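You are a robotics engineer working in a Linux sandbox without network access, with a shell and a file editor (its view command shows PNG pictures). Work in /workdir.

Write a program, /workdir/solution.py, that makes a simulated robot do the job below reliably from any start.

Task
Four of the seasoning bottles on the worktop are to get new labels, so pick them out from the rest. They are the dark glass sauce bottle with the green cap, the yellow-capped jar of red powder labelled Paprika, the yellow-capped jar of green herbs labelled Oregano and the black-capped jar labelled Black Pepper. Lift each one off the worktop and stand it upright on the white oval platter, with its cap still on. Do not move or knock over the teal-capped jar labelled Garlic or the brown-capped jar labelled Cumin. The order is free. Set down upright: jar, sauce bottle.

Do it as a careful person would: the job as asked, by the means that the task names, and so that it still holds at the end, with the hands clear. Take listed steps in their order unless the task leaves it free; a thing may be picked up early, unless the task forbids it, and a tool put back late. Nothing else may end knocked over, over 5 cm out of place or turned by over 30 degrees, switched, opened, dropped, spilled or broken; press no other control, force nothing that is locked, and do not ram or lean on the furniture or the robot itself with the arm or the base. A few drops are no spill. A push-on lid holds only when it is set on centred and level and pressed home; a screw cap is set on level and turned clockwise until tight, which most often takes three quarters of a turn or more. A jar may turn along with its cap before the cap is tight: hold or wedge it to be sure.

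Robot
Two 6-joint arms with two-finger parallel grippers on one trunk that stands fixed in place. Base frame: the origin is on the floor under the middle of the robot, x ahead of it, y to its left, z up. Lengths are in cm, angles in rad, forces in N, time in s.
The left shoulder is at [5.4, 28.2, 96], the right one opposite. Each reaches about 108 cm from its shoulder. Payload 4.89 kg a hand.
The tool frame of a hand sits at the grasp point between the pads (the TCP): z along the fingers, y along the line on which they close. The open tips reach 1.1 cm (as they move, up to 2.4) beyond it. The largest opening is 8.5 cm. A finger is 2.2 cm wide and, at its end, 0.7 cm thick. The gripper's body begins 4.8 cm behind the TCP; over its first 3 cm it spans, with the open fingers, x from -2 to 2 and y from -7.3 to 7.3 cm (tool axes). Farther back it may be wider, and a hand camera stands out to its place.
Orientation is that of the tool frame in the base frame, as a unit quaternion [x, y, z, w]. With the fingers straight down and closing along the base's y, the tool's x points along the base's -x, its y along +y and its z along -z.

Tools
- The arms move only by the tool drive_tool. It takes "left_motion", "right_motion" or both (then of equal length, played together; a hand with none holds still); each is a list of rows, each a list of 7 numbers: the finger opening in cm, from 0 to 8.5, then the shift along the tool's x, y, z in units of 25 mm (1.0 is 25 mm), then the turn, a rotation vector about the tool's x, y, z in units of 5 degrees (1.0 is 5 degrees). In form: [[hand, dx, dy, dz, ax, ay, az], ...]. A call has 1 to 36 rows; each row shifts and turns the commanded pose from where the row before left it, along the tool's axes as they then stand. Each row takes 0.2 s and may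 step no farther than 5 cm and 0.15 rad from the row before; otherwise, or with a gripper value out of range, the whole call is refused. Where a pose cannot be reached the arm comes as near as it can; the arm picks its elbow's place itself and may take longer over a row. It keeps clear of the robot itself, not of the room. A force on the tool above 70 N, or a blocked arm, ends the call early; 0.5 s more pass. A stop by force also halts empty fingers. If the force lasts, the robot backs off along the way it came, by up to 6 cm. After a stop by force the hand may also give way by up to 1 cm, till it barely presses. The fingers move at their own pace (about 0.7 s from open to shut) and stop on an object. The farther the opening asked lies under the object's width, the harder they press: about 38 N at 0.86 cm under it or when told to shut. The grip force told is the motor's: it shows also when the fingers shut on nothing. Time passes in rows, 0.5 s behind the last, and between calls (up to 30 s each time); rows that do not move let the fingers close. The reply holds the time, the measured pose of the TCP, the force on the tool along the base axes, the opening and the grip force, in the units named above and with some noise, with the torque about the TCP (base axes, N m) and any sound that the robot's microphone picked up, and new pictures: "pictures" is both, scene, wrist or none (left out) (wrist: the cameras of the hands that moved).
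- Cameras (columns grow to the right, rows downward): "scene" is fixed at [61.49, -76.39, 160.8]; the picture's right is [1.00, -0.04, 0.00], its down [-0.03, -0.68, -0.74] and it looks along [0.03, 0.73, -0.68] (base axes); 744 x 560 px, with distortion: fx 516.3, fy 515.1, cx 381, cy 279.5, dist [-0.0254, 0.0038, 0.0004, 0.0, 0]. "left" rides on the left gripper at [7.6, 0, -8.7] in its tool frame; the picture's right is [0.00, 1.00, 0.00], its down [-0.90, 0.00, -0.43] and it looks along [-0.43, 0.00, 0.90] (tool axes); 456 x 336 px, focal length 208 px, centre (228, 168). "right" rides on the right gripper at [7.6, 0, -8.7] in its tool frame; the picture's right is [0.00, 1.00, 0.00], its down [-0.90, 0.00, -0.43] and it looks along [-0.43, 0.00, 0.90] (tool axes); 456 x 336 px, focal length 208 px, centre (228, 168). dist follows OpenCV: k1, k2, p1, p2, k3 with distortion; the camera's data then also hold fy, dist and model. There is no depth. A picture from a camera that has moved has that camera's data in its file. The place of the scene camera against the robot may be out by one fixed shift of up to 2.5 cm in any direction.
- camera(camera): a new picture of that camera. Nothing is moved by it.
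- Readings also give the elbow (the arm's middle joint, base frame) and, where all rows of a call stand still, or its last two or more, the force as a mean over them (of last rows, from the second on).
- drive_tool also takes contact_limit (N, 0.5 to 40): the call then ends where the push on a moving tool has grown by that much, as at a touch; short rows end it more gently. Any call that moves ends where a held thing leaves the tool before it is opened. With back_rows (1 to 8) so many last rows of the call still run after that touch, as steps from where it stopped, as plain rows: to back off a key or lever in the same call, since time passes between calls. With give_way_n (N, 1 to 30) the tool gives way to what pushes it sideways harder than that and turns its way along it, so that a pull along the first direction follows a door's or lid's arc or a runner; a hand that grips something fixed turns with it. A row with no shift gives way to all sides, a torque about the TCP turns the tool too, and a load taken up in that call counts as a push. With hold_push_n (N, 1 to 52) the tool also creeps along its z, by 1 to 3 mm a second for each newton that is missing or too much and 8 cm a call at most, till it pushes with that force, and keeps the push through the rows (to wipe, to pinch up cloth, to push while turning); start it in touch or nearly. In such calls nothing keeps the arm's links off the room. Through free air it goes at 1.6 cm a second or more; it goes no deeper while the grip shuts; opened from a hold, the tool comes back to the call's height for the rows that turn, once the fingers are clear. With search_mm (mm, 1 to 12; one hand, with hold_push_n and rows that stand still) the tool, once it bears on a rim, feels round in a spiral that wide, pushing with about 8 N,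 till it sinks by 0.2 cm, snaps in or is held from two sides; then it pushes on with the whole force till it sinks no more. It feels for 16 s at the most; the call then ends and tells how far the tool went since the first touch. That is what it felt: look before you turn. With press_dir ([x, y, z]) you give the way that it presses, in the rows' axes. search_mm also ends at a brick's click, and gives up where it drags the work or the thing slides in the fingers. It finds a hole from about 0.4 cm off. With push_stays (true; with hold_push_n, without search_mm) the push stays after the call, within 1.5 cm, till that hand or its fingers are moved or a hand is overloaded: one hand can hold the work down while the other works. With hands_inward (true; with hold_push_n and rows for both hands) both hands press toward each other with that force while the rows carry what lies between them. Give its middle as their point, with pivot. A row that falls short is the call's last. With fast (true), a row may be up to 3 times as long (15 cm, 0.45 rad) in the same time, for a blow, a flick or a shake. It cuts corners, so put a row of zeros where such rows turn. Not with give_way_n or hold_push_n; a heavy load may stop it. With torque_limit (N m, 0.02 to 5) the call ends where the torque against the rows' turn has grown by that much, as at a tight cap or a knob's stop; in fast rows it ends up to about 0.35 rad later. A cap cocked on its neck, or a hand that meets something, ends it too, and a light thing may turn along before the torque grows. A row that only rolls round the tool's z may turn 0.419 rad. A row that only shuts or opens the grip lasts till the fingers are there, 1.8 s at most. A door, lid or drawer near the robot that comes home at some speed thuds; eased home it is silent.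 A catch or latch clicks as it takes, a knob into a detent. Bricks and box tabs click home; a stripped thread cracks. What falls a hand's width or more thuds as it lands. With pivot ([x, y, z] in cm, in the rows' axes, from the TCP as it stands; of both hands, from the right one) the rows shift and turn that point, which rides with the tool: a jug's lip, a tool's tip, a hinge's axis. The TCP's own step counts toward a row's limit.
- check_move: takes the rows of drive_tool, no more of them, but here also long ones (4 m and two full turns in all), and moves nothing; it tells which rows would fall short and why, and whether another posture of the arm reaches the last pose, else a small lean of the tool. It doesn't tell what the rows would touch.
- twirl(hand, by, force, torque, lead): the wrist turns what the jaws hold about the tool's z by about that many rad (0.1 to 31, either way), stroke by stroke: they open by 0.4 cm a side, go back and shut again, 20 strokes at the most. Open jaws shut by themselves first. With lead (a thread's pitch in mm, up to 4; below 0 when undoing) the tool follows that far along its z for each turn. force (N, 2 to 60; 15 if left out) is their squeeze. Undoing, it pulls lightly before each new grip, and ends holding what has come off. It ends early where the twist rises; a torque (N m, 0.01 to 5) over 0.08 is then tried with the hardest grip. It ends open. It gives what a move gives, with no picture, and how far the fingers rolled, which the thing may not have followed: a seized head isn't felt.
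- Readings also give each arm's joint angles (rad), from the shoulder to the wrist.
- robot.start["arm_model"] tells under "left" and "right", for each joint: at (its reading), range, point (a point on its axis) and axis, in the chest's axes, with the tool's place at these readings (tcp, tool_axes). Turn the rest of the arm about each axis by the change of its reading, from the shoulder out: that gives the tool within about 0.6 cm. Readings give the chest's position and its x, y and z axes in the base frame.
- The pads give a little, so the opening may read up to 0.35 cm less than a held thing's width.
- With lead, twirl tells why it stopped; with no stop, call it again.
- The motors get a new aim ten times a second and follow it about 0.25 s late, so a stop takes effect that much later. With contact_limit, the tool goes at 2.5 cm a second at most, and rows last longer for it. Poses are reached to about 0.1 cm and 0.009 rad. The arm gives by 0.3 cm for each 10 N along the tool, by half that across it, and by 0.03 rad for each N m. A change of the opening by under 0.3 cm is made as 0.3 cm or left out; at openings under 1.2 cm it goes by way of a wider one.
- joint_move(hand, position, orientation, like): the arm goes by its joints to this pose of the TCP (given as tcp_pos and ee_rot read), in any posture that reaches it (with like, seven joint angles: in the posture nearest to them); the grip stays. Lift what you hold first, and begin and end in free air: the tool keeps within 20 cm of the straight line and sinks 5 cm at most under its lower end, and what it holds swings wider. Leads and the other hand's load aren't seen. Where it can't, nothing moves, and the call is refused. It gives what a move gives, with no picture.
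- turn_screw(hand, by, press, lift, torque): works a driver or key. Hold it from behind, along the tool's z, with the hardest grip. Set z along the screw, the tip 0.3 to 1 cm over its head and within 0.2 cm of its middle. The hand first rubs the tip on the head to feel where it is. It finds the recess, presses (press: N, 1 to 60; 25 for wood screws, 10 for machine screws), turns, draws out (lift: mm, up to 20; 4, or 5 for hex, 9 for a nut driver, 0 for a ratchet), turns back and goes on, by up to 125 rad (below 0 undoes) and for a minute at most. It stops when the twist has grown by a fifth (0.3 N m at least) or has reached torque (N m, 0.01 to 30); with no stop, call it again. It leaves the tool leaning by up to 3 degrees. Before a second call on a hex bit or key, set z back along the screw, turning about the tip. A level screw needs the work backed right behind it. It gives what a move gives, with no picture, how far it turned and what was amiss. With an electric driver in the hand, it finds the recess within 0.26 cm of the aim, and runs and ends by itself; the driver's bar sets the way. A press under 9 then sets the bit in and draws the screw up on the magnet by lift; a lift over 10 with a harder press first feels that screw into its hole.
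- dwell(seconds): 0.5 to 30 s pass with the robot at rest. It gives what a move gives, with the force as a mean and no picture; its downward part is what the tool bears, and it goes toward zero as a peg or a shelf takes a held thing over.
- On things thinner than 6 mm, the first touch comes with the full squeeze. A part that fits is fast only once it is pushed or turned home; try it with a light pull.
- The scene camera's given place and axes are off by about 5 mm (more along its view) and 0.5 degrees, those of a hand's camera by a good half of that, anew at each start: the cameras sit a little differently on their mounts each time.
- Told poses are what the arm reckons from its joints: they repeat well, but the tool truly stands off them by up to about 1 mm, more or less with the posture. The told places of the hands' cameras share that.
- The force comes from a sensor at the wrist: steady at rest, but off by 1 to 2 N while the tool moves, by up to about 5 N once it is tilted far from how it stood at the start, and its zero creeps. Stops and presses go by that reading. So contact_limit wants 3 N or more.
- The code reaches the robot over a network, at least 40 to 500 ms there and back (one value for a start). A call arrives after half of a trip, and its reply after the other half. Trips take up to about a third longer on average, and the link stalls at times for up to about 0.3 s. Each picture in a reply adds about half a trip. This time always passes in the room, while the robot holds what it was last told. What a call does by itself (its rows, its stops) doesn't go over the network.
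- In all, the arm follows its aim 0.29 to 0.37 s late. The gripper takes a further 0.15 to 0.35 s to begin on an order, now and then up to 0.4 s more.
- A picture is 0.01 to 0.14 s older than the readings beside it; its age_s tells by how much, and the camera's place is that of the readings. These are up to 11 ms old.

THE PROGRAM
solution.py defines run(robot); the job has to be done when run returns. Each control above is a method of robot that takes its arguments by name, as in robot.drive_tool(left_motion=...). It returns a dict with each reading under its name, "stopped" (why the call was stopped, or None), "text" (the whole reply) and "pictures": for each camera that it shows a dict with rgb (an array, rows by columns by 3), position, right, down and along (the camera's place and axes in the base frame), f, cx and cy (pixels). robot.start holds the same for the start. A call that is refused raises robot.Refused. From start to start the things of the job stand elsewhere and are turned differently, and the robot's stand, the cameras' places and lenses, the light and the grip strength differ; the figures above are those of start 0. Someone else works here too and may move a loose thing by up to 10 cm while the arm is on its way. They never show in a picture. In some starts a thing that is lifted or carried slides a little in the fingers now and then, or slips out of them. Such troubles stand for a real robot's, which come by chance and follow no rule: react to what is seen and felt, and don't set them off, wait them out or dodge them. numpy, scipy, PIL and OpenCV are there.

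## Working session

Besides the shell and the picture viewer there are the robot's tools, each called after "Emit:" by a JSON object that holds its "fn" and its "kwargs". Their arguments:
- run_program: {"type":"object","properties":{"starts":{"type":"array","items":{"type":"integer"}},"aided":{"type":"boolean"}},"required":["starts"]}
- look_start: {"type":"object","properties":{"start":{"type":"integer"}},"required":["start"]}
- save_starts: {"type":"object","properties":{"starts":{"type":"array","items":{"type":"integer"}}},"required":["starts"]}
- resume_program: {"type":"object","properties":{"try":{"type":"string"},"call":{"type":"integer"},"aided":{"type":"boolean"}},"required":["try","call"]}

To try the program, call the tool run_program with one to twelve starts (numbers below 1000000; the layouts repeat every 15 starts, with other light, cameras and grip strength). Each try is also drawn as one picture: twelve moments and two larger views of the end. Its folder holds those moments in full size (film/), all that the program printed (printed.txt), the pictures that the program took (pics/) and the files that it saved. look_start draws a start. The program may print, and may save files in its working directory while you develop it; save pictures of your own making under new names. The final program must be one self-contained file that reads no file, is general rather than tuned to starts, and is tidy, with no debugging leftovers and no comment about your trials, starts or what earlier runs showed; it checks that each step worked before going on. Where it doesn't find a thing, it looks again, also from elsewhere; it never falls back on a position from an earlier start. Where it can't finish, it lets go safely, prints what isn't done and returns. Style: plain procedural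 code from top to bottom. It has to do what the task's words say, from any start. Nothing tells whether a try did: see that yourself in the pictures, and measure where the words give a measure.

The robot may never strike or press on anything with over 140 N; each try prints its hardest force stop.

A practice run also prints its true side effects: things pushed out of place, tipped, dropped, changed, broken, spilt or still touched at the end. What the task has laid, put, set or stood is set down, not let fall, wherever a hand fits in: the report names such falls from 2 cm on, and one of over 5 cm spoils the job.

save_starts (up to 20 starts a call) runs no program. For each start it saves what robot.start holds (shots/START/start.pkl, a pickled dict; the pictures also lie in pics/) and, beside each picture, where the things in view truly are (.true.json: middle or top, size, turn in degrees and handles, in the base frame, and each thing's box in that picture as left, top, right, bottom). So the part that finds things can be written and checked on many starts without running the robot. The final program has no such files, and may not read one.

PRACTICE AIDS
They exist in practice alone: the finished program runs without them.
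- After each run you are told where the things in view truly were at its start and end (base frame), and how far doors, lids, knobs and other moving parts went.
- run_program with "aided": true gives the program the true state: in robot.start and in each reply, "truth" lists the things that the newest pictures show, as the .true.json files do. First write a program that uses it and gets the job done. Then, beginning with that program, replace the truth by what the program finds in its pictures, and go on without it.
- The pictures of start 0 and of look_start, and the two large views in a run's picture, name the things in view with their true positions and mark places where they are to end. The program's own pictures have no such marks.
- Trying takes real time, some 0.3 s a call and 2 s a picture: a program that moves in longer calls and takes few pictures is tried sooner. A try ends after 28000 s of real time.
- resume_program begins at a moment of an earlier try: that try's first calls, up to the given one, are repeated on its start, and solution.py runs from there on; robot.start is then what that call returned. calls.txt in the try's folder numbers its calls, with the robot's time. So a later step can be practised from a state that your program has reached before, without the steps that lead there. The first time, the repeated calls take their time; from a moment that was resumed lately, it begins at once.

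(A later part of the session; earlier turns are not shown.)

View /workdir/runs/021_start24/film.png

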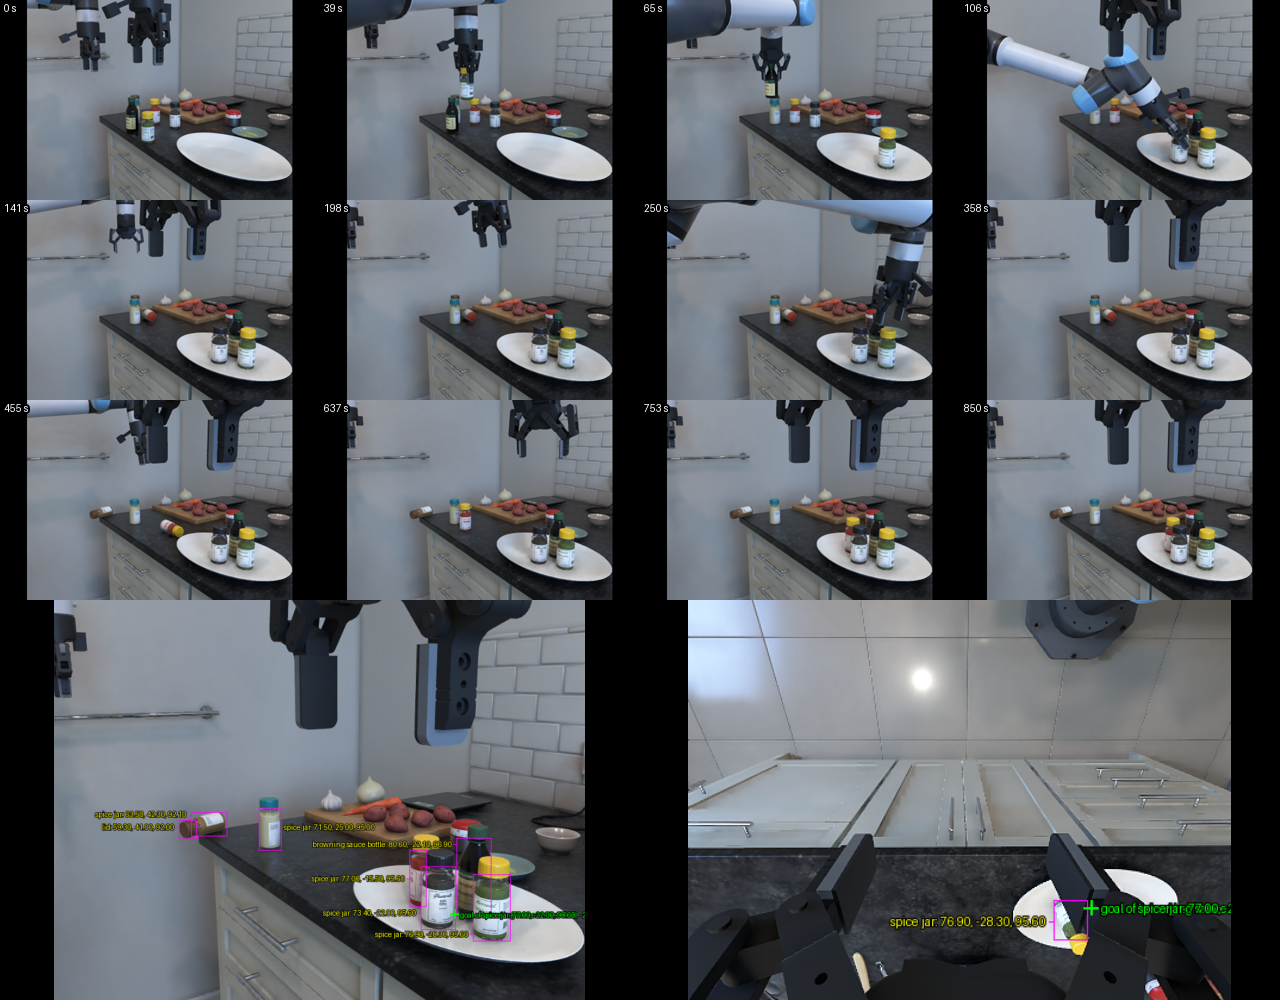

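```bash
cd /workdir && ls && wc -l core.py && sed -n 1,330p core.py
```

```text
aided_main.py
baretest.py
calls.py
checks.pkl
checktest.py
checktest2.py
core.py
core_v1.py
core_v2.py
core_v3.py
cover.py
cover1.txt
coverdbg.py
coverdbg2.py
data.py
depth_main.py
exp.py
fuzz.py
fuzzwhy.py
geo.py
held.pkl
held.py
helddata.py
hook.py
lay_main.py
liedata.py
lietest.py
lietest2.py
lietest3.py
lieview.py
lifts.py
logcheck.py
lying.pkl
mont.py
motion.py
nearpics.py
pics
plantest.py
plantest2.py
plantest3.py
runs
shots
showrec.py
skew.py
slidetest.py
slidetest2.py
slippics.py
solution.py
start0
summ.py
surveys.py
t1.py
t2.py
t3.py
t4.py
truth.py
v
vis.py
857 core.py
"""Stands the sauce bottle and the paprika, oregano and pepper jars on the platter.

Lengths are in cm and angles in rad, in the base frame. A pose of a hand is (x, y, z, heading, tilt): the fingers
close on a level line across the heading and lean by the tilt towards it, with the camera on the side behind.
A bottle is given by the middle of its foot and, if it lies on its side, by the bearing from its foot to its cap.
"""
import cv2
import numpy as np
from scipy.ndimage import distance_transform_edt, median_filter
from scipy.optimize import least_squares
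from scipy.spatial.transform import Rotation

WORKTOP = 90.0
RIM_AXES, WELL_AXES = np.array([18.0, 12.3]), np.array([9.55, 6.6])
RIM_HEIGHT, WELL_HEIGHT = 2.8, 0.6
SLOTS = [(-6.4, 0.0), (0.0, -3.6), (0.0, 3.6), (6.4, 0.0)]
SPARE_SLOTS = [(6.6 * np.cos(angle), 3.8 * np.sin(angle)) for angle in np.radians(np.arange(0, 360, 22.5))] + [(0, 0)]

JAR = dict(height=10.3, radius=2.15, cap=1.95, depth=3.15, deepest=4.2)
BOTTLE = dict(height=12.9, radius=2.35, cap=1.4, depth=4.3, deepest=4.3)
KINDS = [dict(JAR, name='first yellow-capped jar', colour='yellow', wanted=True),
         dict(JAR, name='second yellow-capped jar', colour='yellow', wanted=True),
         dict(BOTTLE, name='sauce bottle', colour='green', wanted=True),
         dict(JAR, name='garlic jar', colour='teal', wanted=False),
         dict(JAR, name='cumin jar', colour='brown', wanted=False),
         dict(JAR, name='pepper jar', colour='black', wanted=True)]

PARK = dict(left=(38, 52, 122, 0, 0), right=(38, -52, 122, 0, 0))
LOOKOUTS = dict(left=[(64, 36, 124, 0, 0.1), (74, 36, 120, 1.1, 0.1), (76, 14, 119, -1.1, 0.15), (66, 8, 123, 0, 0.15)],
                right=[(67, -36, 124, 0, 0.1), (75, -28, 119, -1.1, 0.15), (74, -20, 120, 1.1, 0.1),
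                       (76, -4, 118, 1.2, 0.2), (66, -10, 123, 0, 0.15)])
LOOKOUT_SHIFTS = [(0, 0, 0, 0, 0), (-2, 6, -3, 0.35, 0), (0, -6, -4, -0.35, 0)]
HEADINGS = np.radians(np.arange(-240, 241, 7.5))
STANDING_LEANS = np.radians([0, 10, 20, 30, -10, -20, -30, -37, -45])
LYING_LEANS = np.radians([45, 55, 65, 77, 90, 105, 120, 135])
LYING_SKEWS = np.radians([0, -20, 20])
UP = np.array([0, 0, 1.0, 0, 0])
OPEN, SHUT = 8.5, 0.0
HEADROOM = 3.6
CAP_CELL, BODY_CELL = 0.15, 0.2
ROUNDS = 12


# The arms and the room that they take up

def level_direction(bearing):
    return np.array([np.cos(bearing), np.sin(bearing), 0.0])


def axes_of(heading, tilt):
    ch, sh, ct, st = np.broadcast_arrays(np.cos(heading), np.sin(heading), np.cos(tilt), np.sin(tilt))
    x = np.stack([-ch * ct, -sh * ct, -st], -1)
    y = np.stack([-sh, ch, 0 * ch], -1)
    return np.stack([x, y, np.cross(x, y)], -1)


def at_height(poses, height):
    raised = np.array(poses, float)
    raised[..., 2] = height
    return raised


def measure_arm(start, hand):
    model = start['arm_model'][hand]
    point, axis = np.array(model['point']), np.array(model['axis'])
    base = np.array([point[0, 0], point[0, 1], point[1, 2]])
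    return dict(base=base + start['chest position'],
                side=(point[5] - base) @ axis[1],
                upper=np.linalg.norm(np.cross(point[3] - point[1], axis[1])),
                fore=np.linalg.norm(np.cross(point[4] - point[3], axis[1])),
                wrist=abs((point[6] - point[5]) @ axis[5]),
                tool=abs((model['tcp'] - point[5]) @ axis[6]),
                heading=0.0, camera_error=np.zeros(6), failed_poses=[])


def posture(arm, poses):
    """The reach to spare at each pose (below 0 where it can't be taken), and points along the arm's links."""
    axes = axes_of(poses[..., 3], poses[..., 4])
    along = axes[..., 2]
    head = poses[..., :3] - arm['tool'] * along
    out = head - arm['base']
    bearing = np.arctan2(out[..., 1], out[..., 0]) - np.arcsin(arm['side'] / np.hypot(out[..., 0], out[..., 1]).clip(15))
    hinge = np.stack([-np.sin(bearing), np.cos(bearing), 0 * bearing], -1)
    neck = np.cross(along, hinge)
    bend = np.linalg.norm(neck, axis=-1)
    neck = neck / bend[..., None]
    knuckle = head - arm['wrist'] * neck
    wrist = knuckle - arm['side'] * hinge
    span = np.linalg.norm(wrist - arm['base'], axis=-1)
    line = (wrist - arm['base']) / span[..., None]
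    ahead = (span ** 2 + arm['upper'] ** 2 - arm['fore'] ** 2) / (2 * span)
    rise = np.sqrt(np.maximum(arm['upper'] ** 2 - ahead ** 2, 0))
    elbow = arm['base'] + ahead[..., None] * line + rise[..., None] * np.cross(line, hinge)
    roll = np.arctan2(-(neck * axes[..., 1]).sum(-1), -(neck * axes[..., 0]).sum(-1))
    in_range = (np.abs(roll) < 2.95) & (np.abs(poses[..., 3] - bearing) < 3.05) & (bend > 0.6)
    links = [head + 6 * along, head, (head + knuckle) / 2, knuckle, (knuckle + wrist) / 2, wrist - 0.2 * arm['side'] * hinge]
    links += [wrist + share * (elbow - wrist) for share in (0, 0.15, 0.3, 0.45, 0.6)]
    return np.where(in_range, arm['upper'] + arm['fore'] - span, -1), np.stack(links, -2)


def hand_spheres(opening):
    """Spheres (x, y, z, radius) in the tool frame that cover the gripper and its camera."""
    half = opening / 2
    spheres = [(7.6, 0, -8.7, 2.5), (4.5, 0, -10.5, 1.5), (0, 0, -8.0, 3.2), (0, 0, -11.5, 4.5), (0, 0, -15.0, 4.6)]
    spheres += [(-4.3, y, z, 2.4) for y in (-1, 1) for z in (-9.5, -12.5)]
    finger = [(0.7, half + 0.45, 1.8, 0.55), (0.7, half + 0.45, 0.9, 0.55), (0.7, half + 0.45, 0.0, 0.55),
              (0.6, half + 0.7, -1.0, 0.8), (1.0, half + 0.8, -2.6, 1.0), (0.7, half + 2.3, -3.1, 0.9),
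              (0.7, half + 2.5, -4.5, 0.95), (0.7, 5.9, -6.0, 1.1), (0.7, 6.1, -7.8, 1.2), (1.0, 2.8, -5.0, 1.2)]
    spheres += [(i * x, j * y, z, radius) for x, y, z, radius in finger for i in (-1, 1) for j in (-1, 1)]
    return np.array(spheres)


def clearance(arm, poses, opening, posts):
    """The least gap, at each pose, between the arm and upright posts (x, y, top, radius) or the worktop.

    The fingertips count against the worktop only where they would touch it.
    """
    spheres = hand_spheres(opening)
    links = posture(arm, poses)[1]
    centres = poses[..., None, :3] + spheres[:, :3] @ np.swapaxes(axes_of(poses[..., 3], poses[..., 4]), -1, -2)
    centres = np.concatenate([centres, links], -2)
    radii = np.concatenate([spheres[:, 3], np.full(links.shape[-2], 6.5)])
    above = centres[..., 2] - radii - WORKTOP
    gap = np.where((radii < 0.6) & (above > 0.3), np.inf, above).min(-1)
    for x, y, top, radius in posts:
        aside = np.maximum(np.hypot(centres[..., 0] - x, centres[..., 1] - y) - radius, 0)
        gap = np.minimum(gap, (np.hypot(aside, np.maximum(centres[..., 2] - top, 0)) - radii).min(-1))
    return gap


# Moving

def tool_frame(state, hand):
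    reading = state['reading']
    return np.array(reading[hand + '_tcp_pos'], float), Rotation.from_quat(reading[hand + '_ee_rot']).as_matrix()


def current_pose(state, hand):
    place, axes = tool_frame(state, hand)
    heading = np.arctan2(-axes[0, 1], axes[1, 1])
    heading += 2 * np.pi * np.round((state['arms'][hand]['heading'] - heading) / (2 * np.pi))
    return np.array([*place, heading, np.arctan2(-axes[2, 0], -axes[2, 2])])


def send_rows(robot, state, hand, rows, picture=False, **options):
    """Plays rows on one hand; tells whether they ran to their end."""
    try:
        state['reading'] = robot.drive_tool(**{hand + '_motion': rows}, pictures='wrist' if picture else 'none', **options)
    except robot.Refused as reason:
        print(f'A move of the {hand} hand was refused: {reason}')
        return False
    return not state['reading']['stopped']


def drive(robot, state, hand, goals, opening, step=4.0, picture=False, **options):
    """Moves a hand straight through the poses; tells whether it arrived."""
    path = [current_pose(state, hand)]
    for goal in np.array(goals, float):
        change = goal - path[-1]
        count = int(max(np.linalg.norm(change[:3]) / step, np.linalg.norm(change[3:]) / 0.135)) + 1
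        path += list(np.linspace(path[-1], goal, count + 1)[1:])
    path = path[1:] + path[-1:] if picture else path[1:]
    while path:
        stretch, path = np.array(path[:36]), path[36:]
        place, axes = tool_frame(state, hand)
        rows = []
        for pose in stretch:
            next_axes = axes_of(pose[3], pose[4])
            turn = Rotation.from_matrix(axes.T @ next_axes).as_rotvec(degrees=True)
            rows.append([float(v) for v in (opening, *(axes.T @ (pose[:3] - place) / 2.5), *(turn / 5))])
            place, axes = pose[:3], next_axes
        ran = send_rows(robot, state, hand, rows, picture and not path, **options)
        state['arms'][hand]['heading'] = (stretch[:, 3].min() + stretch[:, 3].max()) / 2
        miss = current_pose(state, hand) - stretch[-1]
        if not ran or np.linalg.norm(miss[:3]) > 1.0 or np.linalg.norm(miss[3:]) > 0.06:
            return False
    return True


def set_fingers(robot, state, hand, opening):
    send_rows(robot, state, hand, [[opening, 0, 0, 0, 0, 0, 0]])


def park(robot, state, hand):
    if np.abs(current_pose(state, hand) - PARK[hand]).max() > 1:
        travel(robot, state, hand, PARK[hand], OPEN)


def travel(robot, state, hand, goal, opening, picture=False):
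    """Moves an empty hand through free air, bowing the way towards the shoulder as far as the reach needs."""
    arm = state['arms'][hand]
    way = np.linspace(current_pose(state, hand), goal, 13)
    inward = np.zeros_like(way)
    inward[:, :2] = arm['base'][:2] - way[:, :2]
    inward *= (np.abs(np.sin(np.linspace(0, np.pi, 13))) ** 0.7 / np.linalg.norm(inward, axis=1))[:, None]
    pull = next((pull for pull in range(0, 40, 2) if posture(arm, way + pull * inward)[0][1:-1].min() > 0.8), 0)
    return drive(robot, state, hand, (way + pull * inward)[1:] if pull else [goal], opening, picture=picture)


def reach_out(robot, state, hand, goal, opening):
    """Parks the other hand, then brings this one to a pose in free air and takes a picture there."""
    park(robot, state, 'left' if hand == 'right' else 'right')
    return travel(robot, state, hand, goal, opening, picture=True)


# Pictures

def project(view, points):
    offset = np.asarray(points, float) - view['position']
    depth = np.maximum(offset @ view['along'], 0.5)
    return np.stack([view['cx'] - 0.5 + view['f'] * (offset @ view['right']) / depth,
                     view['cy'] - 0.5 + view['f'] * (offset @ view['down']) / depth], -1)


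def blank_out(free, view, corners):
    cv2.fillConvexPoly(free, cv2.convexHull(project(view, corners).round().astype(np.int32)), 0)


def corrected(view, error):
    """The view with its camera shifted and turned on its mount by error (tool axes)."""
    turn = Rotation.from_rotvec(view['tool'] @ error[3:]).as_matrix()
    told = view['told']
    return dict(view, position=told['position'] + view['tool'] @ error[:3],
                **{axis: turn @ told[axis] for axis in ('right', 'down', 'along')})


def take_view(robot, state, hand):
    """The newest picture of a hand's camera, with a mask of what its fingers leave free."""
    picture = (state['reading'].get('pictures') or {}).get(hand) or robot.camera(camera=hand)['pictures'][hand]
    place, axes = tool_frame(state, hand)
    opening = state['reading'][hand + '_gripper_width']
    half, tip = opening / 2, 2.5 - 1.3 * (max(opening, 0) / OPEN) ** 2.5
    free = np.zeros(picture['rgb'].shape[:2], np.uint8)
    free[2:int(project(picture, place + axes @ [-2.2, 0, -4.6])[1]), 2:-2] = 1
    pad = [(1.2, half - 0.1, tip), (1.2, half + 1.0, tip), (1.2, half + 1.6, tip - 4), (1.2, half - 0.1, tip - 4)]
    linkage = [(2.0, half - 0.1, tip - 3.8), (1.8, half + 3.3, tip - 4.1), (1.8, 7.4, -7.0), (2.0, 0.9, -5.6)]
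    for part in (pad, linkage):
        for side in (-1, 1):
            corners = np.array([(x * back, y * side, z) for x, y, z in part for back in (-1, 1)])
            blank_out(free, picture, place + corners @ axes.T)
    return corrected(dict(picture, told=picture, hand=hand, tool=axes, free=free), state['arms'][hand]['camera_error'])


def without(view, things):
    """The view with these bottles masked out."""
    free = view['free'].copy()
    for thing in things:
        axis = UP[:3] if thing['bearing'] is None else level_direction(thing['bearing'])
        rim = circle(np.zeros(3), thing['radius'] + 0.3, count=12)
        rim = rim if thing['bearing'] is None else rim[:, :2] @ [np.cross(axis, UP[:3]), UP[:3]]
        blank_out(free, view, thing['foot'] + np.concatenate([rim, rim + thing['height'] * axis]))
    return dict(view, free=free)


def sample(view, points):
    """The colours at a two-dimensional array of points, and which of them are seen well."""
    spots = project(view, points).astype(np.float32)
    rgb = cv2.remap(view['rgb'], spots, None, cv2.INTER_LINEAR, borderMode=cv2.BORDER_REPLICATE)
    offset = view['position'] - points
    steep = np.hypot(offset[..., 0], offset[..., 1]) < 1.45 * offset[..., 2]
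    return rgb.astype(np.float32), (cv2.remap(view['free'], spots, None, cv2.INTER_NEAREST) * steep).astype(np.float32)


def level_grid(xs, ys, height):
    return np.stack(np.broadcast_arrays(xs[:, None], ys[None, :], height), -1)


def circle(centre, semi_axes, angle=0.0, count=72):
    around = np.linspace(0, 2 * np.pi, count, endpoint=False)
    flat = np.stack([np.cos(around), np.sin(around)], -1) * semi_axes
    return centre + Rotation.from_euler('z', angle).apply(np.c_[flat, np.zeros(count)])


def edge_field(rgb):
    """Edge directions as doubled-angle vectors, whose length saturates at one."""
    gx, gy = np.gradient(cv2.GaussianBlur(np.log(rgb + 25), (0, 0), 0.7), axis=(0, 1))
    xx, yy, xy = [cv2.GaussianBlur(part.mean(-1), (0, 0), 0.9) for part in (gx * gx, gy * gy, gx * gy)]
    total = xx + yy + 0.012 ** 2
    return (xx - yy) / total, 2 * xy / total


# Finding the platter

def rim_points(platter, grow, count=72):
    return circle(np.array([*platter[:2], WORKTOP + RIM_HEIGHT]), RIM_AXES + grow, platter[2], count)


def platter_coordinates(platter, points):
    cos, sin = np.cos(platter[2]), np.sin(platter[2])
    return (np.asarray(points)[..., :2] - platter[:2]) @ np.array([[cos, -sin], [sin, cos]])


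def rim_distance(platter, points):
    local = platter_coordinates(platter, points)
    size = np.linalg.norm(local / RIM_AXES, axis=-1)
    return (size - 1) * size / np.linalg.norm(local / RIM_AXES ** 2, axis=-1).clip(1e-9)


def floor_height(platter, point):
    return WORKTOP + WELL_HEIGHT * (np.linalg.norm(platter_coordinates(platter, point) / RIM_AXES) < 1)


def rim_edges(view, platter, reach):
    """Points near the platter's rim where the picture steps from white to darker."""
    points = np.stack([rim_points(platter, grow) for grow in np.arange(-reach, reach, 0.08)], 1)
    rgb, free = sample(view, points)
    level = rgb.min(-1)
    drop = np.where(level[:, :-6] > 130, level[:, :-6] - level[:, 6:], 0)
    sure = (free.min(1) > 0) & (drop.max(1) > 35)
    return points[np.arange(len(points)), drop.argmax(1) + 3][sure]


def find_platter(views):
    """The platter's (x, y, angle) from its white oval, or None."""
    xs, ys = np.arange(40, 116, 0.5), np.arange(-80, 50, 0.5)
    white, count = 0, 0
    for view in views:
        rgb, free = sample(view, level_grid(xs, ys, WORKTOP + RIM_HEIGHT))
        white, count = white + free * np.clip((rgb.min(-1) - 110) / 70, -1, 1), count + free
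    white = white / np.maximum(count, 1)
    x, y = np.mgrid[-24:24.5:0.5, -24:24.5:0.5]
    best, platter = -np.inf, None
    for angle in np.radians(np.arange(0, 180, 7.5)):
        long, short = x * np.cos(angle) + y * np.sin(angle), y * np.cos(angle) - x * np.sin(angle)
        inside = np.hypot(long / RIM_AXES[0], short / RIM_AXES[1]) < 1
        around = np.hypot(long / (RIM_AXES[0] + 4), short / (RIM_AXES[1] + 4)) < 1
        match = cv2.filter2D(white, -1, np.float32(2.5 * inside - 1.5 * around), borderType=cv2.BORDER_CONSTANT)
        if match.max() > best:
            i, j = np.unravel_index(match.argmax(), match.shape)
            best, platter = match.max(), np.array([xs[i], ys[j], angle])
```

```bash
cd /workdir && sed -n 330,900p core.py
```

```text
            best, platter = match.max(), np.array([xs[i], ys[j], angle])
    for reach in (3.0, 1.2):
        edges = np.concatenate([rim_edges(view, platter, reach) for view in views])
        if len(edges) < 20:
            return None
        platter = least_squares(rim_distance, platter, loss='cauchy', f_scale=0.25, args=(edges,)).x
    return platter if (np.abs(rim_distance(platter, edges)) < 0.5).sum() >= max(20, 0.6 * len(edges)) else None


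def platter_stays(view, platter):
    """Whether the part of the rim that is in sight still runs where it did."""
    rgb, free = sample(view, np.stack([rim_points(platter, -1.2), rim_points(platter, 1.2)]))
    inside, outside = rgb.min(-1)[:, free.min(0) > 0]
    return ((inside > outside + 25) & (inside > 110)).sum() >= 0.72 * len(inside)


# Finding the standing bottles by their caps

def ring_score(rgb, free, radius):
    """How well the edges around each cell follow a circle."""
    size = int(radius / CAP_CELL) + 4
    x, y = np.mgrid[-size:size + 1, -size:size + 1] * CAP_CELL
    ring = np.exp(-0.5 * ((np.hypot(x, y) - radius) / 0.1) ** 2)
    ring /= ring.sum()
    waves = np.cos(2 * np.arctan2(y, x)), np.sin(2 * np.arctan2(y, x))
    score = sum(cv2.filter2D(part * free, -1, ring * wave) for part, wave in zip(edge_field(rgb), waves))
    return score * (cv2.filter2D(free, -1, ring, borderType=cv2.BORDER_CONSTANT) > 0.9)


def cap_colour(rgb):
    hue, saturation, value = cv2.cvtColor(np.float32([[rgb]]) / 255, cv2.COLOR_RGB2HSV)[0, 0]
    if 100 < hue < 170 and saturation > 0.12:
        return 'green'
    if saturation < 0.17 or (200 < hue < 250 and saturation < 0.35):
        return 'black' if value < 0.8 else None
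    if 38 < hue < 64 and saturation > 0.4:
        return 'yellow'
    if 12 < hue < 36 and saturation < 0.62:
        return 'brown'
    if 172 < hue < 200 and saturation > 0.28:
        return 'teal'
    return None


def find_caps(view):
    """Plain discs of a cap's size and colour on the level of the cap tops."""
    xs, ys = np.arange(48, 110, CAP_CELL), view['position'][1] + np.arange(-45, 45, CAP_CELL)
    caps = []
    for shape in (JAR, BOTTLE):
        grid = level_grid(xs, ys, WORKTOP + shape['height'])
        rgb, free = sample(view, grid)
        score = ring_score(rgb, free, shape['cap'] - 0.1)
        for i, j in np.argwhere((score > 0.45) & (score == cv2.dilate(score, np.ones((11, 11))))):
            near = np.s_[max(i - 12, 0):i + 13, max(j - 12, 0):j + 13]
            distance = np.linalg.norm(grid[near] - grid[i, j], axis=-1)
            inside = rgb[near][distance < shape['cap'] - 0.45]
            colour = cap_colour(np.median(inside, axis=0))
            quality = score[i, j] - (1.5 if colour in ('black', 'brown') else 0.5) * np.log(inside + 25).std(0).max()
            if colour and (colour == 'green') == (shape is BOTTLE) and quality > 0.38:
                weight = np.maximum(score[near] - score[i, j] + 0.1, 0) * (distance < 0.7)
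                ray = np.average(grid[near].reshape(-1, 3), 0, weight.ravel()) - view['position']
                ray = np.array([ray @ view[axis] for axis in ('right', 'down', 'along')])
                caps.append(dict(colour=colour, height=shape['height'], quality=quality, ray=ray, view=view))
    return caps


def foot_of(cap, platter, view=None):
    """Where the bottle under a sighted cap stands."""
    view = view or cap['view']
    ray = cap['ray'] @ np.array([view['right'], view['down'], view['along']])
    floor = WORKTOP
    for _ in range(2):
        foot = view['position'] + ray * (floor + cap['height'] - view['position'][2]) / ray[2]
        floor = floor_height(platter, foot)
    return np.array([*foot[:2], floor])


def cap_in_sight(view, foot, kind):
    return sample(view, circle(foot + [0, 0, kind['height']], kind['cap'] + 0.7)[None])[1].min() > 0


def find_standing(views, platter):
    """The standing bottles whose caps several views agree on."""
    caps = [dict(cap, foot=foot_of(cap, platter)) for view in views for cap in find_caps(view)]
    things = []
    for kind in KINDS:
        alike = [cap for cap in caps if cap['colour'] == kind['colour']]
        best = None
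        for seed in alike:
            sightings, evidence = [], 0
            for view in views:
                near = [cap for cap in alike if cap['view'] is view and np.linalg.norm(cap['foot'] - seed['foot']) < 1.7]
                if near:
                    sightings.append(max(near, key=lambda cap: cap['quality']))
                    evidence += sightings[-1]['quality'] - 0.35
                elif cap_in_sight(view, seed['foot'], kind):
                    evidence -= 0.25
            foot = np.mean([cap['foot'] for cap in sightings], 0)
            apart = all(np.linalg.norm(foot - thing['foot']) > 3.7 for thing in things)
            if apart and len(sightings) > 1 and evidence > (best['evidence'] if best else 0.4):
                best = dict(kind, foot=foot, bearing=None, sightings=sightings, evidence=evidence)
        things += [best] if best else []
    return things


def calibrate(state, things, platter):
    """Finds how the hands' cameras sit on their mounts, from how their sightings of each cap disagree."""
    def feet(thing, errors):
        return np.array([foot_of(cap, platter, corrected(cap['view'], errors[cap['view']['hand']]))
                         for cap in thing['sightings']])

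    def misfit(values):
        errors = dict(zip(PARK, values.reshape(2, 6)))
        spread = [(found - found.mean(0))[:, :2].ravel() / 0.12 for found in (feet(thing, errors) for thing in things)]
        return np.concatenate(spread + [values / np.tile([0.3, 0.3, 0.35, 0.006, 0.006, 0.006], 2)])

    errors = dict(zip(PARK, least_squares(misfit, np.zeros(12), loss='soft_l1').x.reshape(2, 6)))
    for hand in PARK:
        state['arms'][hand]['camera_error'] = errors[hand]
    for thing in things:
        thing['foot'] = np.median(feet(thing, errors), 0)


def sighted_foot(caps, thing, platter):
    """Where a bottle is seen to stand, close to where it is thought to; or None."""
    feet = [foot_of(cap, platter) for cap in caps if cap['colour'] == thing['colour']]
    return min((foot for foot in feet if np.linalg.norm(foot - thing['foot']) < 1.2),
               key=lambda foot: np.linalg.norm(foot - thing['foot']), default=None)


def has_moved(view, caps, thing, world):
    """Whether a standing bottle is missing from its place, or a cap like its own has turned up nearby."""
    if thing['bearing'] is not None or sighted_foot(caps, thing, world['platter']) is not None:
        return False
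    feet = [foot_of(cap, world['platter']) for cap in caps if cap['colour'] == thing['colour'] and cap['quality'] > 0.55]
    strays = [foot for foot in feet if all(np.linalg.norm(foot - other['foot']) > 1.5 for other in world['things'])]
    return cap_in_sight(view, thing['foot'], thing) or any(np.linalg.norm(foot - thing['foot']) < 12 for foot in strays)


# Finding a bottle that has fallen over

def cap_like(rgb, colour):
    """Which pixels could belong to the side of a cap of this colour."""
    hue, saturation, value = cv2.split(cv2.cvtColor(rgb / 255, cv2.COLOR_RGB2HSV))
    if colour == 'green':
        return (100 < hue) & (hue < 170) & (saturation > 0.25)
    if colour == 'yellow':
        return (38 < hue) & (hue < 64) & (saturation > 0.5)
    return (value < 0.3) & (saturation < 0.4)


def mosaic(views, grid, colour):
    """Edge directions, likeness to a cap's colour and brightness on a level grid, mostly from the steepest views."""
    total, weights = 0, 0.25
    for view in views:
        rgb, free = sample(view, grid)
        offset = view['position'] - grid
        weight = cv2.erode(free, np.ones((5, 5))) * (offset[..., 2] / np.linalg.norm(offset, axis=-1)) ** 4
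        total = total + weight * np.array([*edge_field(rgb), cap_like(rgb, colour), np.log((rgb.max(-1) + 25) / 67)])
        weights = weights + weight
    return np.float32(total / weights)


def patch_sum(image, bearing, *patches):
    """Around each cell, the weighted sum of the image's means over patches (along, across, weight) turned to a bearing."""
    kernel, bins = 0, (np.arange(82) - 40.5) * BODY_CELL
    for along, across, weight in patches:
        spots = (np.add.outer(along, 1j * np.asarray(across)) * np.exp(1j * bearing)).ravel()
        kernel = kernel + weight / spots.size * np.histogram2d(spots.real, spots.imag, [bins, bins])[0]
    return cv2.filter2D(image, -1, kernel, borderType=cv2.BORDER_CONSTANT)


def find_lying(views, platter, kind):
    """A bottle of this kind that lies on its side, by its outline, its cap and the paler body behind a black cap."""
    xs, ys = np.arange(52, 104, BODY_CELL), np.arange(-56, 62, BODY_CELL)
    radius, half = kind['radius'], kind['height'] / 2
    middle = mosaic(views, level_grid(xs, ys, WORKTOP + radius), kind['colour'])
    top = mosaic(views, level_grid(xs, ys, WORKTOP + radius + kind['cap'] - 0.2), kind['colour'])
    body, label, cap = np.arange(0.8, 7.3, 0.1) - half, np.arange(1, 5.4, 0.1) - half, half - np.arange(0.2, 1.6, 0.1)
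    flanks, ridge = np.outer([-1, 1], [-0.1, 0.1, 0.3]), np.arange(-0.9, 0.95, 0.1)
    sides = np.array([[-1], [1]])
    best, least = None, 3.9 if kind['colour'] == 'black' else 2.8
    for bearing in np.radians(np.arange(0, 360, 5)):
        cos, sin = np.cos(2 * bearing), np.sin(2 * bearing)
        outline = patch_sum(-cos * middle[0] - sin * middle[1], bearing,
                            (body, flanks + sides * radius, 2), (cap, flanks + sides * kind['cap'], 0.5))
        outline += patch_sum(cos * top[0] + sin * top[1], bearing,
                             (0.2 - half, ridge, 1), (half - 1.8, ridge, 0.4), (half - 0.05, ridge, 0.8))
        tone = patch_sum(top[2], bearing, (cap, ridge, 2), (body, ridge, -0.5))
        if kind['colour'] == 'black':
            tone += patch_sum(top[3], bearing, (label, 2.2 * ridge, 1), (cap, ridge, -1)).clip(-1, 0.4)
        score = (outline + tone) * (outline > 1.9) * (tone > 0.6)
        if score.max() > (best['evidence'] if best else least):
            i, j = np.unravel_index(score.argmax(), score.shape)
            centre = np.array([xs[i], ys[j], floor_height(platter, (xs[i], ys[j])) + radius])
            best = dict(kind, foot=centre - half * level_direction(bearing), bearing=bearing, evidence=score.max())
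    return best


# Looking over the worktop

def missing_kinds(things):
    return [kind for kind in KINDS if all(thing['name'] != kind['name'] for thing in things)]


def read_views(state, views):
    """The platter and the bottles that these views show, or None without the platter."""
    platter = find_platter(views)
    if platter is None:
        return None
    things = find_standing(views, platter)
    calibrate(state, things, platter)
    views = [corrected(view, state['arms'][view['hand']]['camera_error']) for view in views]
    platter = find_platter(views)
    if platter is None:
        return None
    for kind in missing_kinds(things):
        lying = kind['wanted'] and find_lying([without(view, things) for view in views], platter, kind)
        things += [lying] if lying else []
    return dict(platter=platter, things=things, views=views)


def survey(robot, state):
    """Looks over the worktop with both hands' cameras, and again from elsewhere while not every bottle is seen standing."""
    world, earlier = None, []
    for shift in LOOKOUT_SHIFTS:
        views = []
        for hand, lookouts in LOOKOUTS.items():
            for lookout in lookouts:
                reach_out(robot, state, hand, np.add(lookout, shift), OPEN)
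                views.append(take_view(robot, state, hand))
        world = read_views(state, earlier + views) or world
        if world and not missing_kinds(world['things']) and (earlier or all(t['bearing'] is None for t in world['things'])):
            break
        earlier = views
    return world


# Planning

def posts_of(thing):
    """Upright posts (x, y, top, radius) that cover a bottle."""
    if thing['bearing'] is None:
        return [(*thing['foot'][:2], thing['foot'][2] + thing['height'], thing['radius'])]
    spine = thing['foot'] + np.outer(np.linspace(1, thing['height'] - 1, 6), level_direction(thing['bearing']))
    return [(x, y, z + thing['radius'], thing['radius']) for x, y, z in spine]


def others(world, thing):
    return [other for other in world['things'] if other['name'] != thing['name']]


def obstacles(world, thing):
    rim = [(*spot, 1.3) for spot in rim_points(world['platter'], -1.0, 40)]
    return rim + [post for other in others(world, thing) for post in posts_of(other)]


def grips_for(thing):
    """Ways to hold a bottle: the fingers' lean against its axis, and the grasp point along and off that axis."""
    if thing['bearing'] is None:
        return np.array([(lean, thing['height'] - min(thing['depth'] / np.cos(lean), thing['deepest']), 0)
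                         for lean in STANDING_LEANS])
    return np.array([(side * lean, along, 2.9 - thing['radius'])
                     for side in (-1, 1) for lean in LYING_LEANS for along in (1.8, 3.2, 4.6, 6.2)])


def grip_poses(grips, foot, bearing):
    """The hand's poses, by grip and heading, for a bottle that stands at foot or, with a bearing, lies there."""
    lean, along, off = grips.T[..., None]
    side = np.where(lean < 0, -1, 1)
    if bearing is None:
        heading, tilt, ahead, up = HEADINGS, lean, -side * off, along
    else:
        heading = (bearing + np.pi * (side < 0)) % (2 * np.pi) - [0, 2 * np.pi]
        tilt, ahead, up = lean - side * np.pi / 2, side * along, off
    place = foot[0] + ahead * np.cos(heading), foot[1] + ahead * np.sin(heading), foot[2] + up
    return np.stack(np.broadcast_arrays(*place, heading, tilt), -1)


def rate_poses(arm, poses, heights, opening, posts):
    """The worth of each pose by room, reach to spare, tilt and earlier failures; -inf where it won't do."""
    spare = np.minimum(posture(arm, poses)[0], posture(arm, at_height(poses, heights))[0])
    gap = clearance(arm, poses, opening, posts)
    worth = 2 * np.minimum(gap, 1.2) + np.minimum(gap, 2.5) + 0.3 * np.minimum(spare, 4)
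    worth -= np.abs(poses[..., 4]) / 2 + np.maximum(poses[..., 4] - 0.2, 0)
    for failed in arm['failed_poses']:
        worth -= np.all(np.abs(poses - failed) < [2, 2, 2, 0.5, 0.4], axis=-1)
    return np.where((spare > 1.0) & (gap > 0.25), worth, -np.inf)


def plan_move(state, world, thing, goal, bearing=None, slack=2.2):
    """The best way for one hand to take a bottle and stand it at goal or, with a bearing, lay it there; or None."""
    posts, grips = obstacles(world, thing), grips_for(thing)
    heights = max(post[2] for post in posts) + HEADROOM + np.maximum(grips[:, 1:2], 6)
    opening = 2 * thing['radius'] + slack
    picks, places = grip_poses(grips, thing['foot'], thing['bearing']), grip_poses(grips, goal, bearing)
    awkward, best = 0, None
    if thing['bearing'] is not None:
        skews = np.repeat(LYING_SKEWS, picks.shape[1])
        picks = np.tile(picks, (1, len(LYING_SKEWS), 1)) + np.outer(skews, [0, 0, 0, 1, 0])
        awkward = 0.3 * np.abs(grips[:, 1:2] - 4.6) + 15 * np.abs(skews)
    for hand, arm in state['arms'].items():
        worth = (rate_poses(arm, picks, heights, opening, posts) - 0.1 * np.abs(picks[..., 3]) - awkward)[:, :, None]
        worth = worth + rate_poses(arm, places, heights, opening - 0.6, posts)[:, None, :]
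        worth -= 0.2 * np.abs(picks[:, :, None, 3] - places[:, None, :, 3])
        for index in np.argsort(-worth, axis=None)[:60]:
            g, i, j = np.unravel_index(index, worth.shape)
            if worth[g, i, j] <= (best['worth'] if best else -np.inf):
                break
            if posture(arm, at_height(np.linspace(picks[g, i], places[g, j], 20), heights[g]))[0].min() > 0.8:
                best = dict(hand=hand, thing=thing, goal=goal, pick=picks[g, i], place=places[g, j], final=False,
                            height=heights[g, 0], opening=opening, worth=worth[g, i, j])
    return best


def free_spots(world, thing, room):
    """Places on the bare, dark worktop beside the platter with that much room all round, the handiest first."""
    platter = world['platter']
    grid = level_grid(np.arange(50.0, 100), np.arange(-50.0, 60), WORKTOP)
    seen = [sample(view, grid) for view in world['views']]
    shade = np.min([np.where(free > 0, rgb.max(-1), 255) for rgb, free in seen], 0)
    bare = median_filter(shade, 3) < 2 * np.percentile(shade, 25)
    gap = distance_transform_edt(np.pad(bare, 1))[1:-1, 1:-1] - 0.5
    for x, y, _, radius in obstacles(world, thing):
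        gap = np.minimum(gap, np.hypot(grid[..., 0] - x, grid[..., 1] - y) - radius)
    usable = (gap > room) & (grid[..., 0] < platter[0] + 10) & (grid[..., 1] > platter[1])
    worth = np.minimum(gap, 10) - 0.2 * np.hypot(grid[..., 0] - 66, 0.5 * grid[..., 1])
    spots = []
    for spot in grid[usable][np.argsort(-worth[usable])]:
        if all(np.linalg.norm(spot - other) > 4 for other in spots):
            spots.append(spot)
    return spots[:8]


def pending_bottles(state, world):
    """The wanted bottles, but for those that stand in the platter's well where a hand has set one down."""
    def is_placed(thing):
        inside = np.linalg.norm(platter_coordinates(world['platter'], thing['foot']) / (WELL_AXES - 1.0)) < 1
        set_down = any(np.linalg.norm(thing['foot'] - goal) < 2.5 for goal in state['set_down'])
        return inside and set_down and thing['bearing'] is None

    return [thing for thing in world['things'] if thing['wanted'] and not is_placed(thing)]


def slot_places(platter, slots):
    long = level_direction(platter[2] % np.pi)
    middle = np.array([*platter[:2], WORKTOP + WELL_HEIGHT])
    return [middle + along * long + across * np.cross(UP[:3], long) for along, across in slots]


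def is_vacant(place, things):
    posts = [post for thing in things for post in posts_of(thing)]
    return all(np.hypot(x - place[0], y - place[1]) > radius + 3.2 for x, y, _, radius in posts)


def plan_placing(state, world, things, goals, slack):
    """A move of one of these standing bottles to the first of the goals that one of them can be brought to, or None."""
    for goal in goals:
        plans = [plan_move(state, world, thing, goal, slack=slack) for thing in things if is_vacant(goal, others(world, thing))]
        if any(plans):
            return dict(max(filter(None, plans), key=lambda plan: plan['worth'] - 0.15 * plan['pick'][1]), final=True)
    return None


def plan_standing(state, world, thing, spots, slack):
    """A move that stands a bottle on the first of the spots that it can be brought to, or None."""
    return next(filter(None, (plan_move(state, world, thing, spot, slack=slack) for spot in spots)), None)


def plan_preparing(state, world, thing, goals, slack):
    """A move that stands a bottle where it can be brought to a goal, or turns a fallen one towards that; or None."""
    stands = [spot for spot in free_spots(world, thing, 5.0)
              if plan_placing(state, world, [dict(thing, foot=spot, bearing=None)], goals, slack)]
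    plan = plan_standing(state, world, thing, stands, slack)
    if plan or thing['bearing'] is None or not stands:
        return plan
    for spot in free_spots(world, thing, thing['height'] / 2 + 1):
        for bearing in np.radians([180, 135, 225, 90, 270]):
            foot = spot + thing['radius'] * UP[:3] - thing['height'] / 2 * level_direction(bearing)
            plan = plan_move(state, world, thing, foot, bearing, slack)
            if plan and plan_standing(state, world, dict(thing, foot=foot, bearing=bearing), stands, slack):
                return plan
    return None


def choose_plan(state, world):
    """The next move: straight onto the platter if that can be done, else one that prepares for it; or None.

    The slots are filled from the far side on where that can be done, since bottles in the near ones bar the way there.
    """
    pending = pending_bottles(state, world)
    standing = [thing for thing in pending if thing['bearing'] is None]
    settled = [thing for thing in world['things'] if all(thing is not other for other in pending)]
    vacant = [place for place in slot_places(world['platter'], SLOTS + SPARE_SLOTS) if is_vacant(place, settled)]
    for goals in (vacant[:1], vacant[1:]):
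        for slack in (2.2, 1.4):
            plan = plan_placing(state, world, standing, goals, slack)
            for thing in pending:
                plan = plan or plan_preparing(state, world, thing, goals, slack)
            if plan:
                return plan
    return None


# Handling a bottle

def grip_width(state, plan):
    """The opening of the fingers, or 0 if the bottle has left them."""
    width, stopped = state['reading'][plan['hand'] + '_gripper_width'], state['reading']['stopped'] or ''
    return 0 if 'left the tool' in stopped or width < 2 * plan['thing']['cap'] - 0.6 else width


def holds_body(state, plan):
    return -0.26 < grip_width(state, plan) - 2 * plan['thing']['radius'] < 0.3


def grip_bottle(robot, state, world, plan):
    """Looks from above and from close by, and takes hold of the bottle; gives what went wrong, or None."""
    hand, thing, opening, pick = plan['hand'], plan['thing'], plan['opening'], plan['pick']
    if not reach_out(robot, state, hand, at_height(pick, plan['height']), opening):
        return 'the hand did not get there'
    view = take_view(robot, state, hand)
    caps = find_caps(view)
    if any(has_moved(view, caps, other, world) for other in others(world, thing)):
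        return 'another bottle is no longer where it was'
    if thing['bearing'] is None:
        foot = sighted_foot(caps, thing, world['platter'])
        if foot is None:
            return 'it is no longer where it was'
        pick[:2] += (foot - thing['foot'])[:2]
    way = [at_height(pick, plan['height']), pick + 7 * UP]
    if not drive(robot, state, hand, way, opening, step=0.6, contact_limit=6, picture=True):
        return 'the fingers met something on their way down'
    view = take_view(robot, state, hand)
    if has_moved(view, find_caps(view), thing, world):
        return 'it is no longer where it was'
    if not drive(robot, state, hand, [pick], opening, step=0.5, contact_limit=6):
        return 'the fingers met something on their way down'
    set_fingers(robot, state, hand, SHUT)
    return None if holds_body(state, plan) else 'the grip missed'


def lower(robot, state, plan, pose):
    """Lowers the held bottle towards pose until it bears on something; tells whether that is the surface under pose."""
    hand = plan['hand']
    drive(robot, state, hand, [pose + 1.5 * UP], SHUT, step=0.6, contact_limit=5)
    if grip_width(state, plan):
        drive(robot, state, hand, [pose - 1.5 * UP], SHUT, step=0.25, contact_limit=4)
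    return bool(grip_width(state, plan) and state['reading']['stopped'] and current_pose(state, hand)[2] < pose[2] + 5.5)


def deliver(robot, state, world, plan):
    """Carries the lifted bottle over its place and lowers it there; gives what went wrong, or None."""
    hand, thing = plan['hand'], plan['thing']
    if not drive(robot, state, hand, [at_height(plan['place'], plan['height'])], SHUT, step=3.0, picture=True):
        return 'it did not get to its place'
    held = dict(thing, foot=plan['goal'] + (plan['height'] - plan['place'][2]) * UP[:3], bearing=None)
    if plan['final'] and not platter_stays(without(take_view(robot, state, hand), others(world, thing) + [held]), world['platter']):
        return 'the platter is no longer where it was'
    return None if lower(robot, state, plan, plan['place']) else 'it did not come to rest at its place'


def let_go(robot, state, plan):
    """Opens the fingers, withdraws straight up and takes a picture."""
    hand, opening = plan['hand'], plan['opening'] - 0.6
    set_fingers(robot, state, hand, max(opening, state['reading'][hand + '_gripper_width']))
    pose = current_pose(state, hand)
    drive(robot, state, hand, [at_height(pose, max(pose[2], plan['height']))], opening, step=2.5, picture=True)


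def carry_bottle(robot, state, world, plan):
    """Lifts the gripped bottle gently and delivers it, or else puts it back; gives what went wrong, or None."""
    hand, above = plan['hand'], at_height(plan['pick'], plan['height'])
    if drive(robot, state, hand, [above], SHUT, step=0.6, contact_limit=9) and holds_body(state, plan):
        trouble = deliver(robot, state, world, plan)
        if trouble and grip_width(state, plan):
            drive(robot, state, hand, [at_height(current_pose(state, hand), plan['height']), above], SHUT, step=2.0)
    else:
        trouble = 'it slid or caught as it was lifted'
    if trouble and not grip_width(state, plan):
        return 'it slipped out of the fingers'
    if trouble:
        lower(robot, state, plan, plan['pick'])
    return trouble


def move_bottle(robot, state, world, plan):
    """Carries out a plan; tells whether the bottle is then seen standing on the platter."""
    hand, thing = plan['hand'], plan['thing']
    trouble = grip_bottle(robot, state, world, plan) or carry_bottle(robot, state, world, plan)
    let_go(robot, state, plan)
    if plan['final'] and not trouble:
        state['set_down'].append(plan['goal'])
        foot = sighted_foot(find_caps(take_view(robot, state, hand)), dict(thing, foot=plan['goal']), world['platter'])
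        if foot is not None:
            thing['foot'] = foot
            return True
        trouble = 'it is not seen standing where it was set down'
    if trouble:
        print(f"The {thing['name']}: {trouble}. Looking again.")
        state['arms'][hand]['failed_poses'] += [plan['pick'], plan['place']]
    return False


# The job

def report(state, world):
    if world is None:
        print('Not done: the platter was not found.')
        return
    faults = [f"the {kind['name']} was not found" for kind in missing_kinds(world['things'])]
    faults += [f"the {thing['name']} is not set down on the platter" for thing in pending_bottles(state, world)]
    print(f"Not done: {'; '.join(faults)}." if faults else 'All four bottles stand on the platter.')


def run(robot):
    state = dict(reading=robot.start, arms={hand: measure_arm(robot.start, hand) for hand in PARK}, set_down=[])
    world = survey(robot, state)
    for _ in range(ROUNDS):
        plan = world and choose_plan(state, world)
        if not plan:
            break
        while plan and move_bottle(robot, state, world, plan):
            plan = choose_plan(state, world)
        world = survey(robot, state)
    for hand in PARK:
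        park(robot, state, hand)
    report(state, world)
```

```bash
cd /workdir && cat hook.py && cat calls.py && ls runs | tail -20 && ls runs/021_start24 runs/021_start24/film && cat runs/021_start24/printed.txt | cut -c1-250 | tail -60
```

```text
_run, _move, _survey, _lower, _grip = run, move_bottle, survey, lower, grip_bottle


def move_bottle(robot, state, world, plan):
    t = plan['thing']
    print('  plan', t['colour'], 'lying' if t['bearing'] is not None else '', 'final' if plan['final'] else 'PREP', plan['hand'], np.round(plan['pick'][:3], 1), np.degrees(plan['pick'][3:]).round(), np.round(plan['place'][:3], 1), np.degrees(plan['place'][3:]).round(), 'h %.1f open %.1f' % (plan['height'], plan['opening']))
    done = _move(robot, state, world, plan)
    if done:
        print('     placed off', np.round(t['foot'] - plan['goal'], 2))
    return done


def survey(robot, state):
    w = _survey(robot, state)
    print('  survey', w and (len(w['views']), np.round(w['platter'], 2).tolist(), [(t['colour'], *np.round(t['foot'][:2], 1).tolist(), round(float(t['evidence']), 1), *([] if t['bearing'] is None else ['LYING', round(np.degrees(t['bearing']))])) for t in w['things']]))
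    return w


def lower(robot, state, plan, pose):
    ok = _lower(robot, state, plan, pose)
    print('     lowered', ok, np.round(current_pose(state, plan['hand']) - pose, 2)[:3], grip_width(state, plan))
    return ok


def grip_bottle(robot, state, world, plan):
    before = plan['pick'].copy()
    trouble = _grip(robot, state, world, plan)
    print('     grip', np.round(plan['pick'] - before, 2)[:2], state['reading'][plan['hand'] + '_gripper_width'], state['reading'][plan['hand'] + '_grasp_force'])
    return trouble


def run(robot):
    import pickle, sys
    out = sys.stdout
    sys.stdout = open('log.txt', 'w', buffering=1)
    record = []

    class Spy:
        start = robot.start
        def __getattr__(self, name):
            if name == 'Refused':
                return robot.Refused
            def call(**kw):
                r = getattr(robot, name)(**kw)
                record.append((name, kw, r))
                h = 'left' if 'left_motion' in kw else 'right'
                for l in r['text'].split('\n'):
                    if 'heard' in l or 'out of reach' in l or 'left the tool' in l:
                        print('NOTE', len(record), r['time'], r[h + '_tcp_pos'], l[:110])
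                return r
            return call
    try:
        _run(Spy())
    finally:
        sys.stdout = out
        pickle.dump((robot.start, record), open('record.pkl', 'wb'))
        print(''.join(l[:160].rstrip() + '\n' for l in open('log.txt') if l[:1] != ' '))
import pickle,sys,numpy as np
start,rec=pickle.load(open(f'runs/{sys.argv[1]}/record.pkl','rb'))
a,b=int(sys.argv[2]),int(sys.argv[3])
for i,(n,kw,r) in enumerate(rec):
    if a<=i+1<=b:
        h='left' if 'left_motion' in kw else 'right'
        print(i+1,r['time'],h,len(kw.get(h+'_motion',[])),kw.get('contact_limit',''),r[h+'_tcp_pos'],r[h+'_contact_force'],r[h+'_gripper_width'],(r['stopped'] or '')[:75],[l for l in r['text'].split('\n') if 'heard' in l or 'short' in l] or '')
015_start38
016_start43
016_start44
016_start45
016_start46
016_start47
016_start48
016_start49
016_start50
017_start43
017_start44
018_start45
018_start46
018_start47
018_start48
018_start49
018_start50
019_start2
020_start3
021_start24
runs/021_start24:
calls.txt
film
film.png
log.txt
pics
printed.txt
record.pkl
solution.py

runs/021_start24/film:
00_0s.png
01_39s.png
02_65s.png
03_106s.png
04_141s.png
05_198s.png
06_250s.png
07_358s.png
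08_455s.png
09_637s.png
10_753s.png
11_850s.png
Not done: the cumin jar was not found.
```

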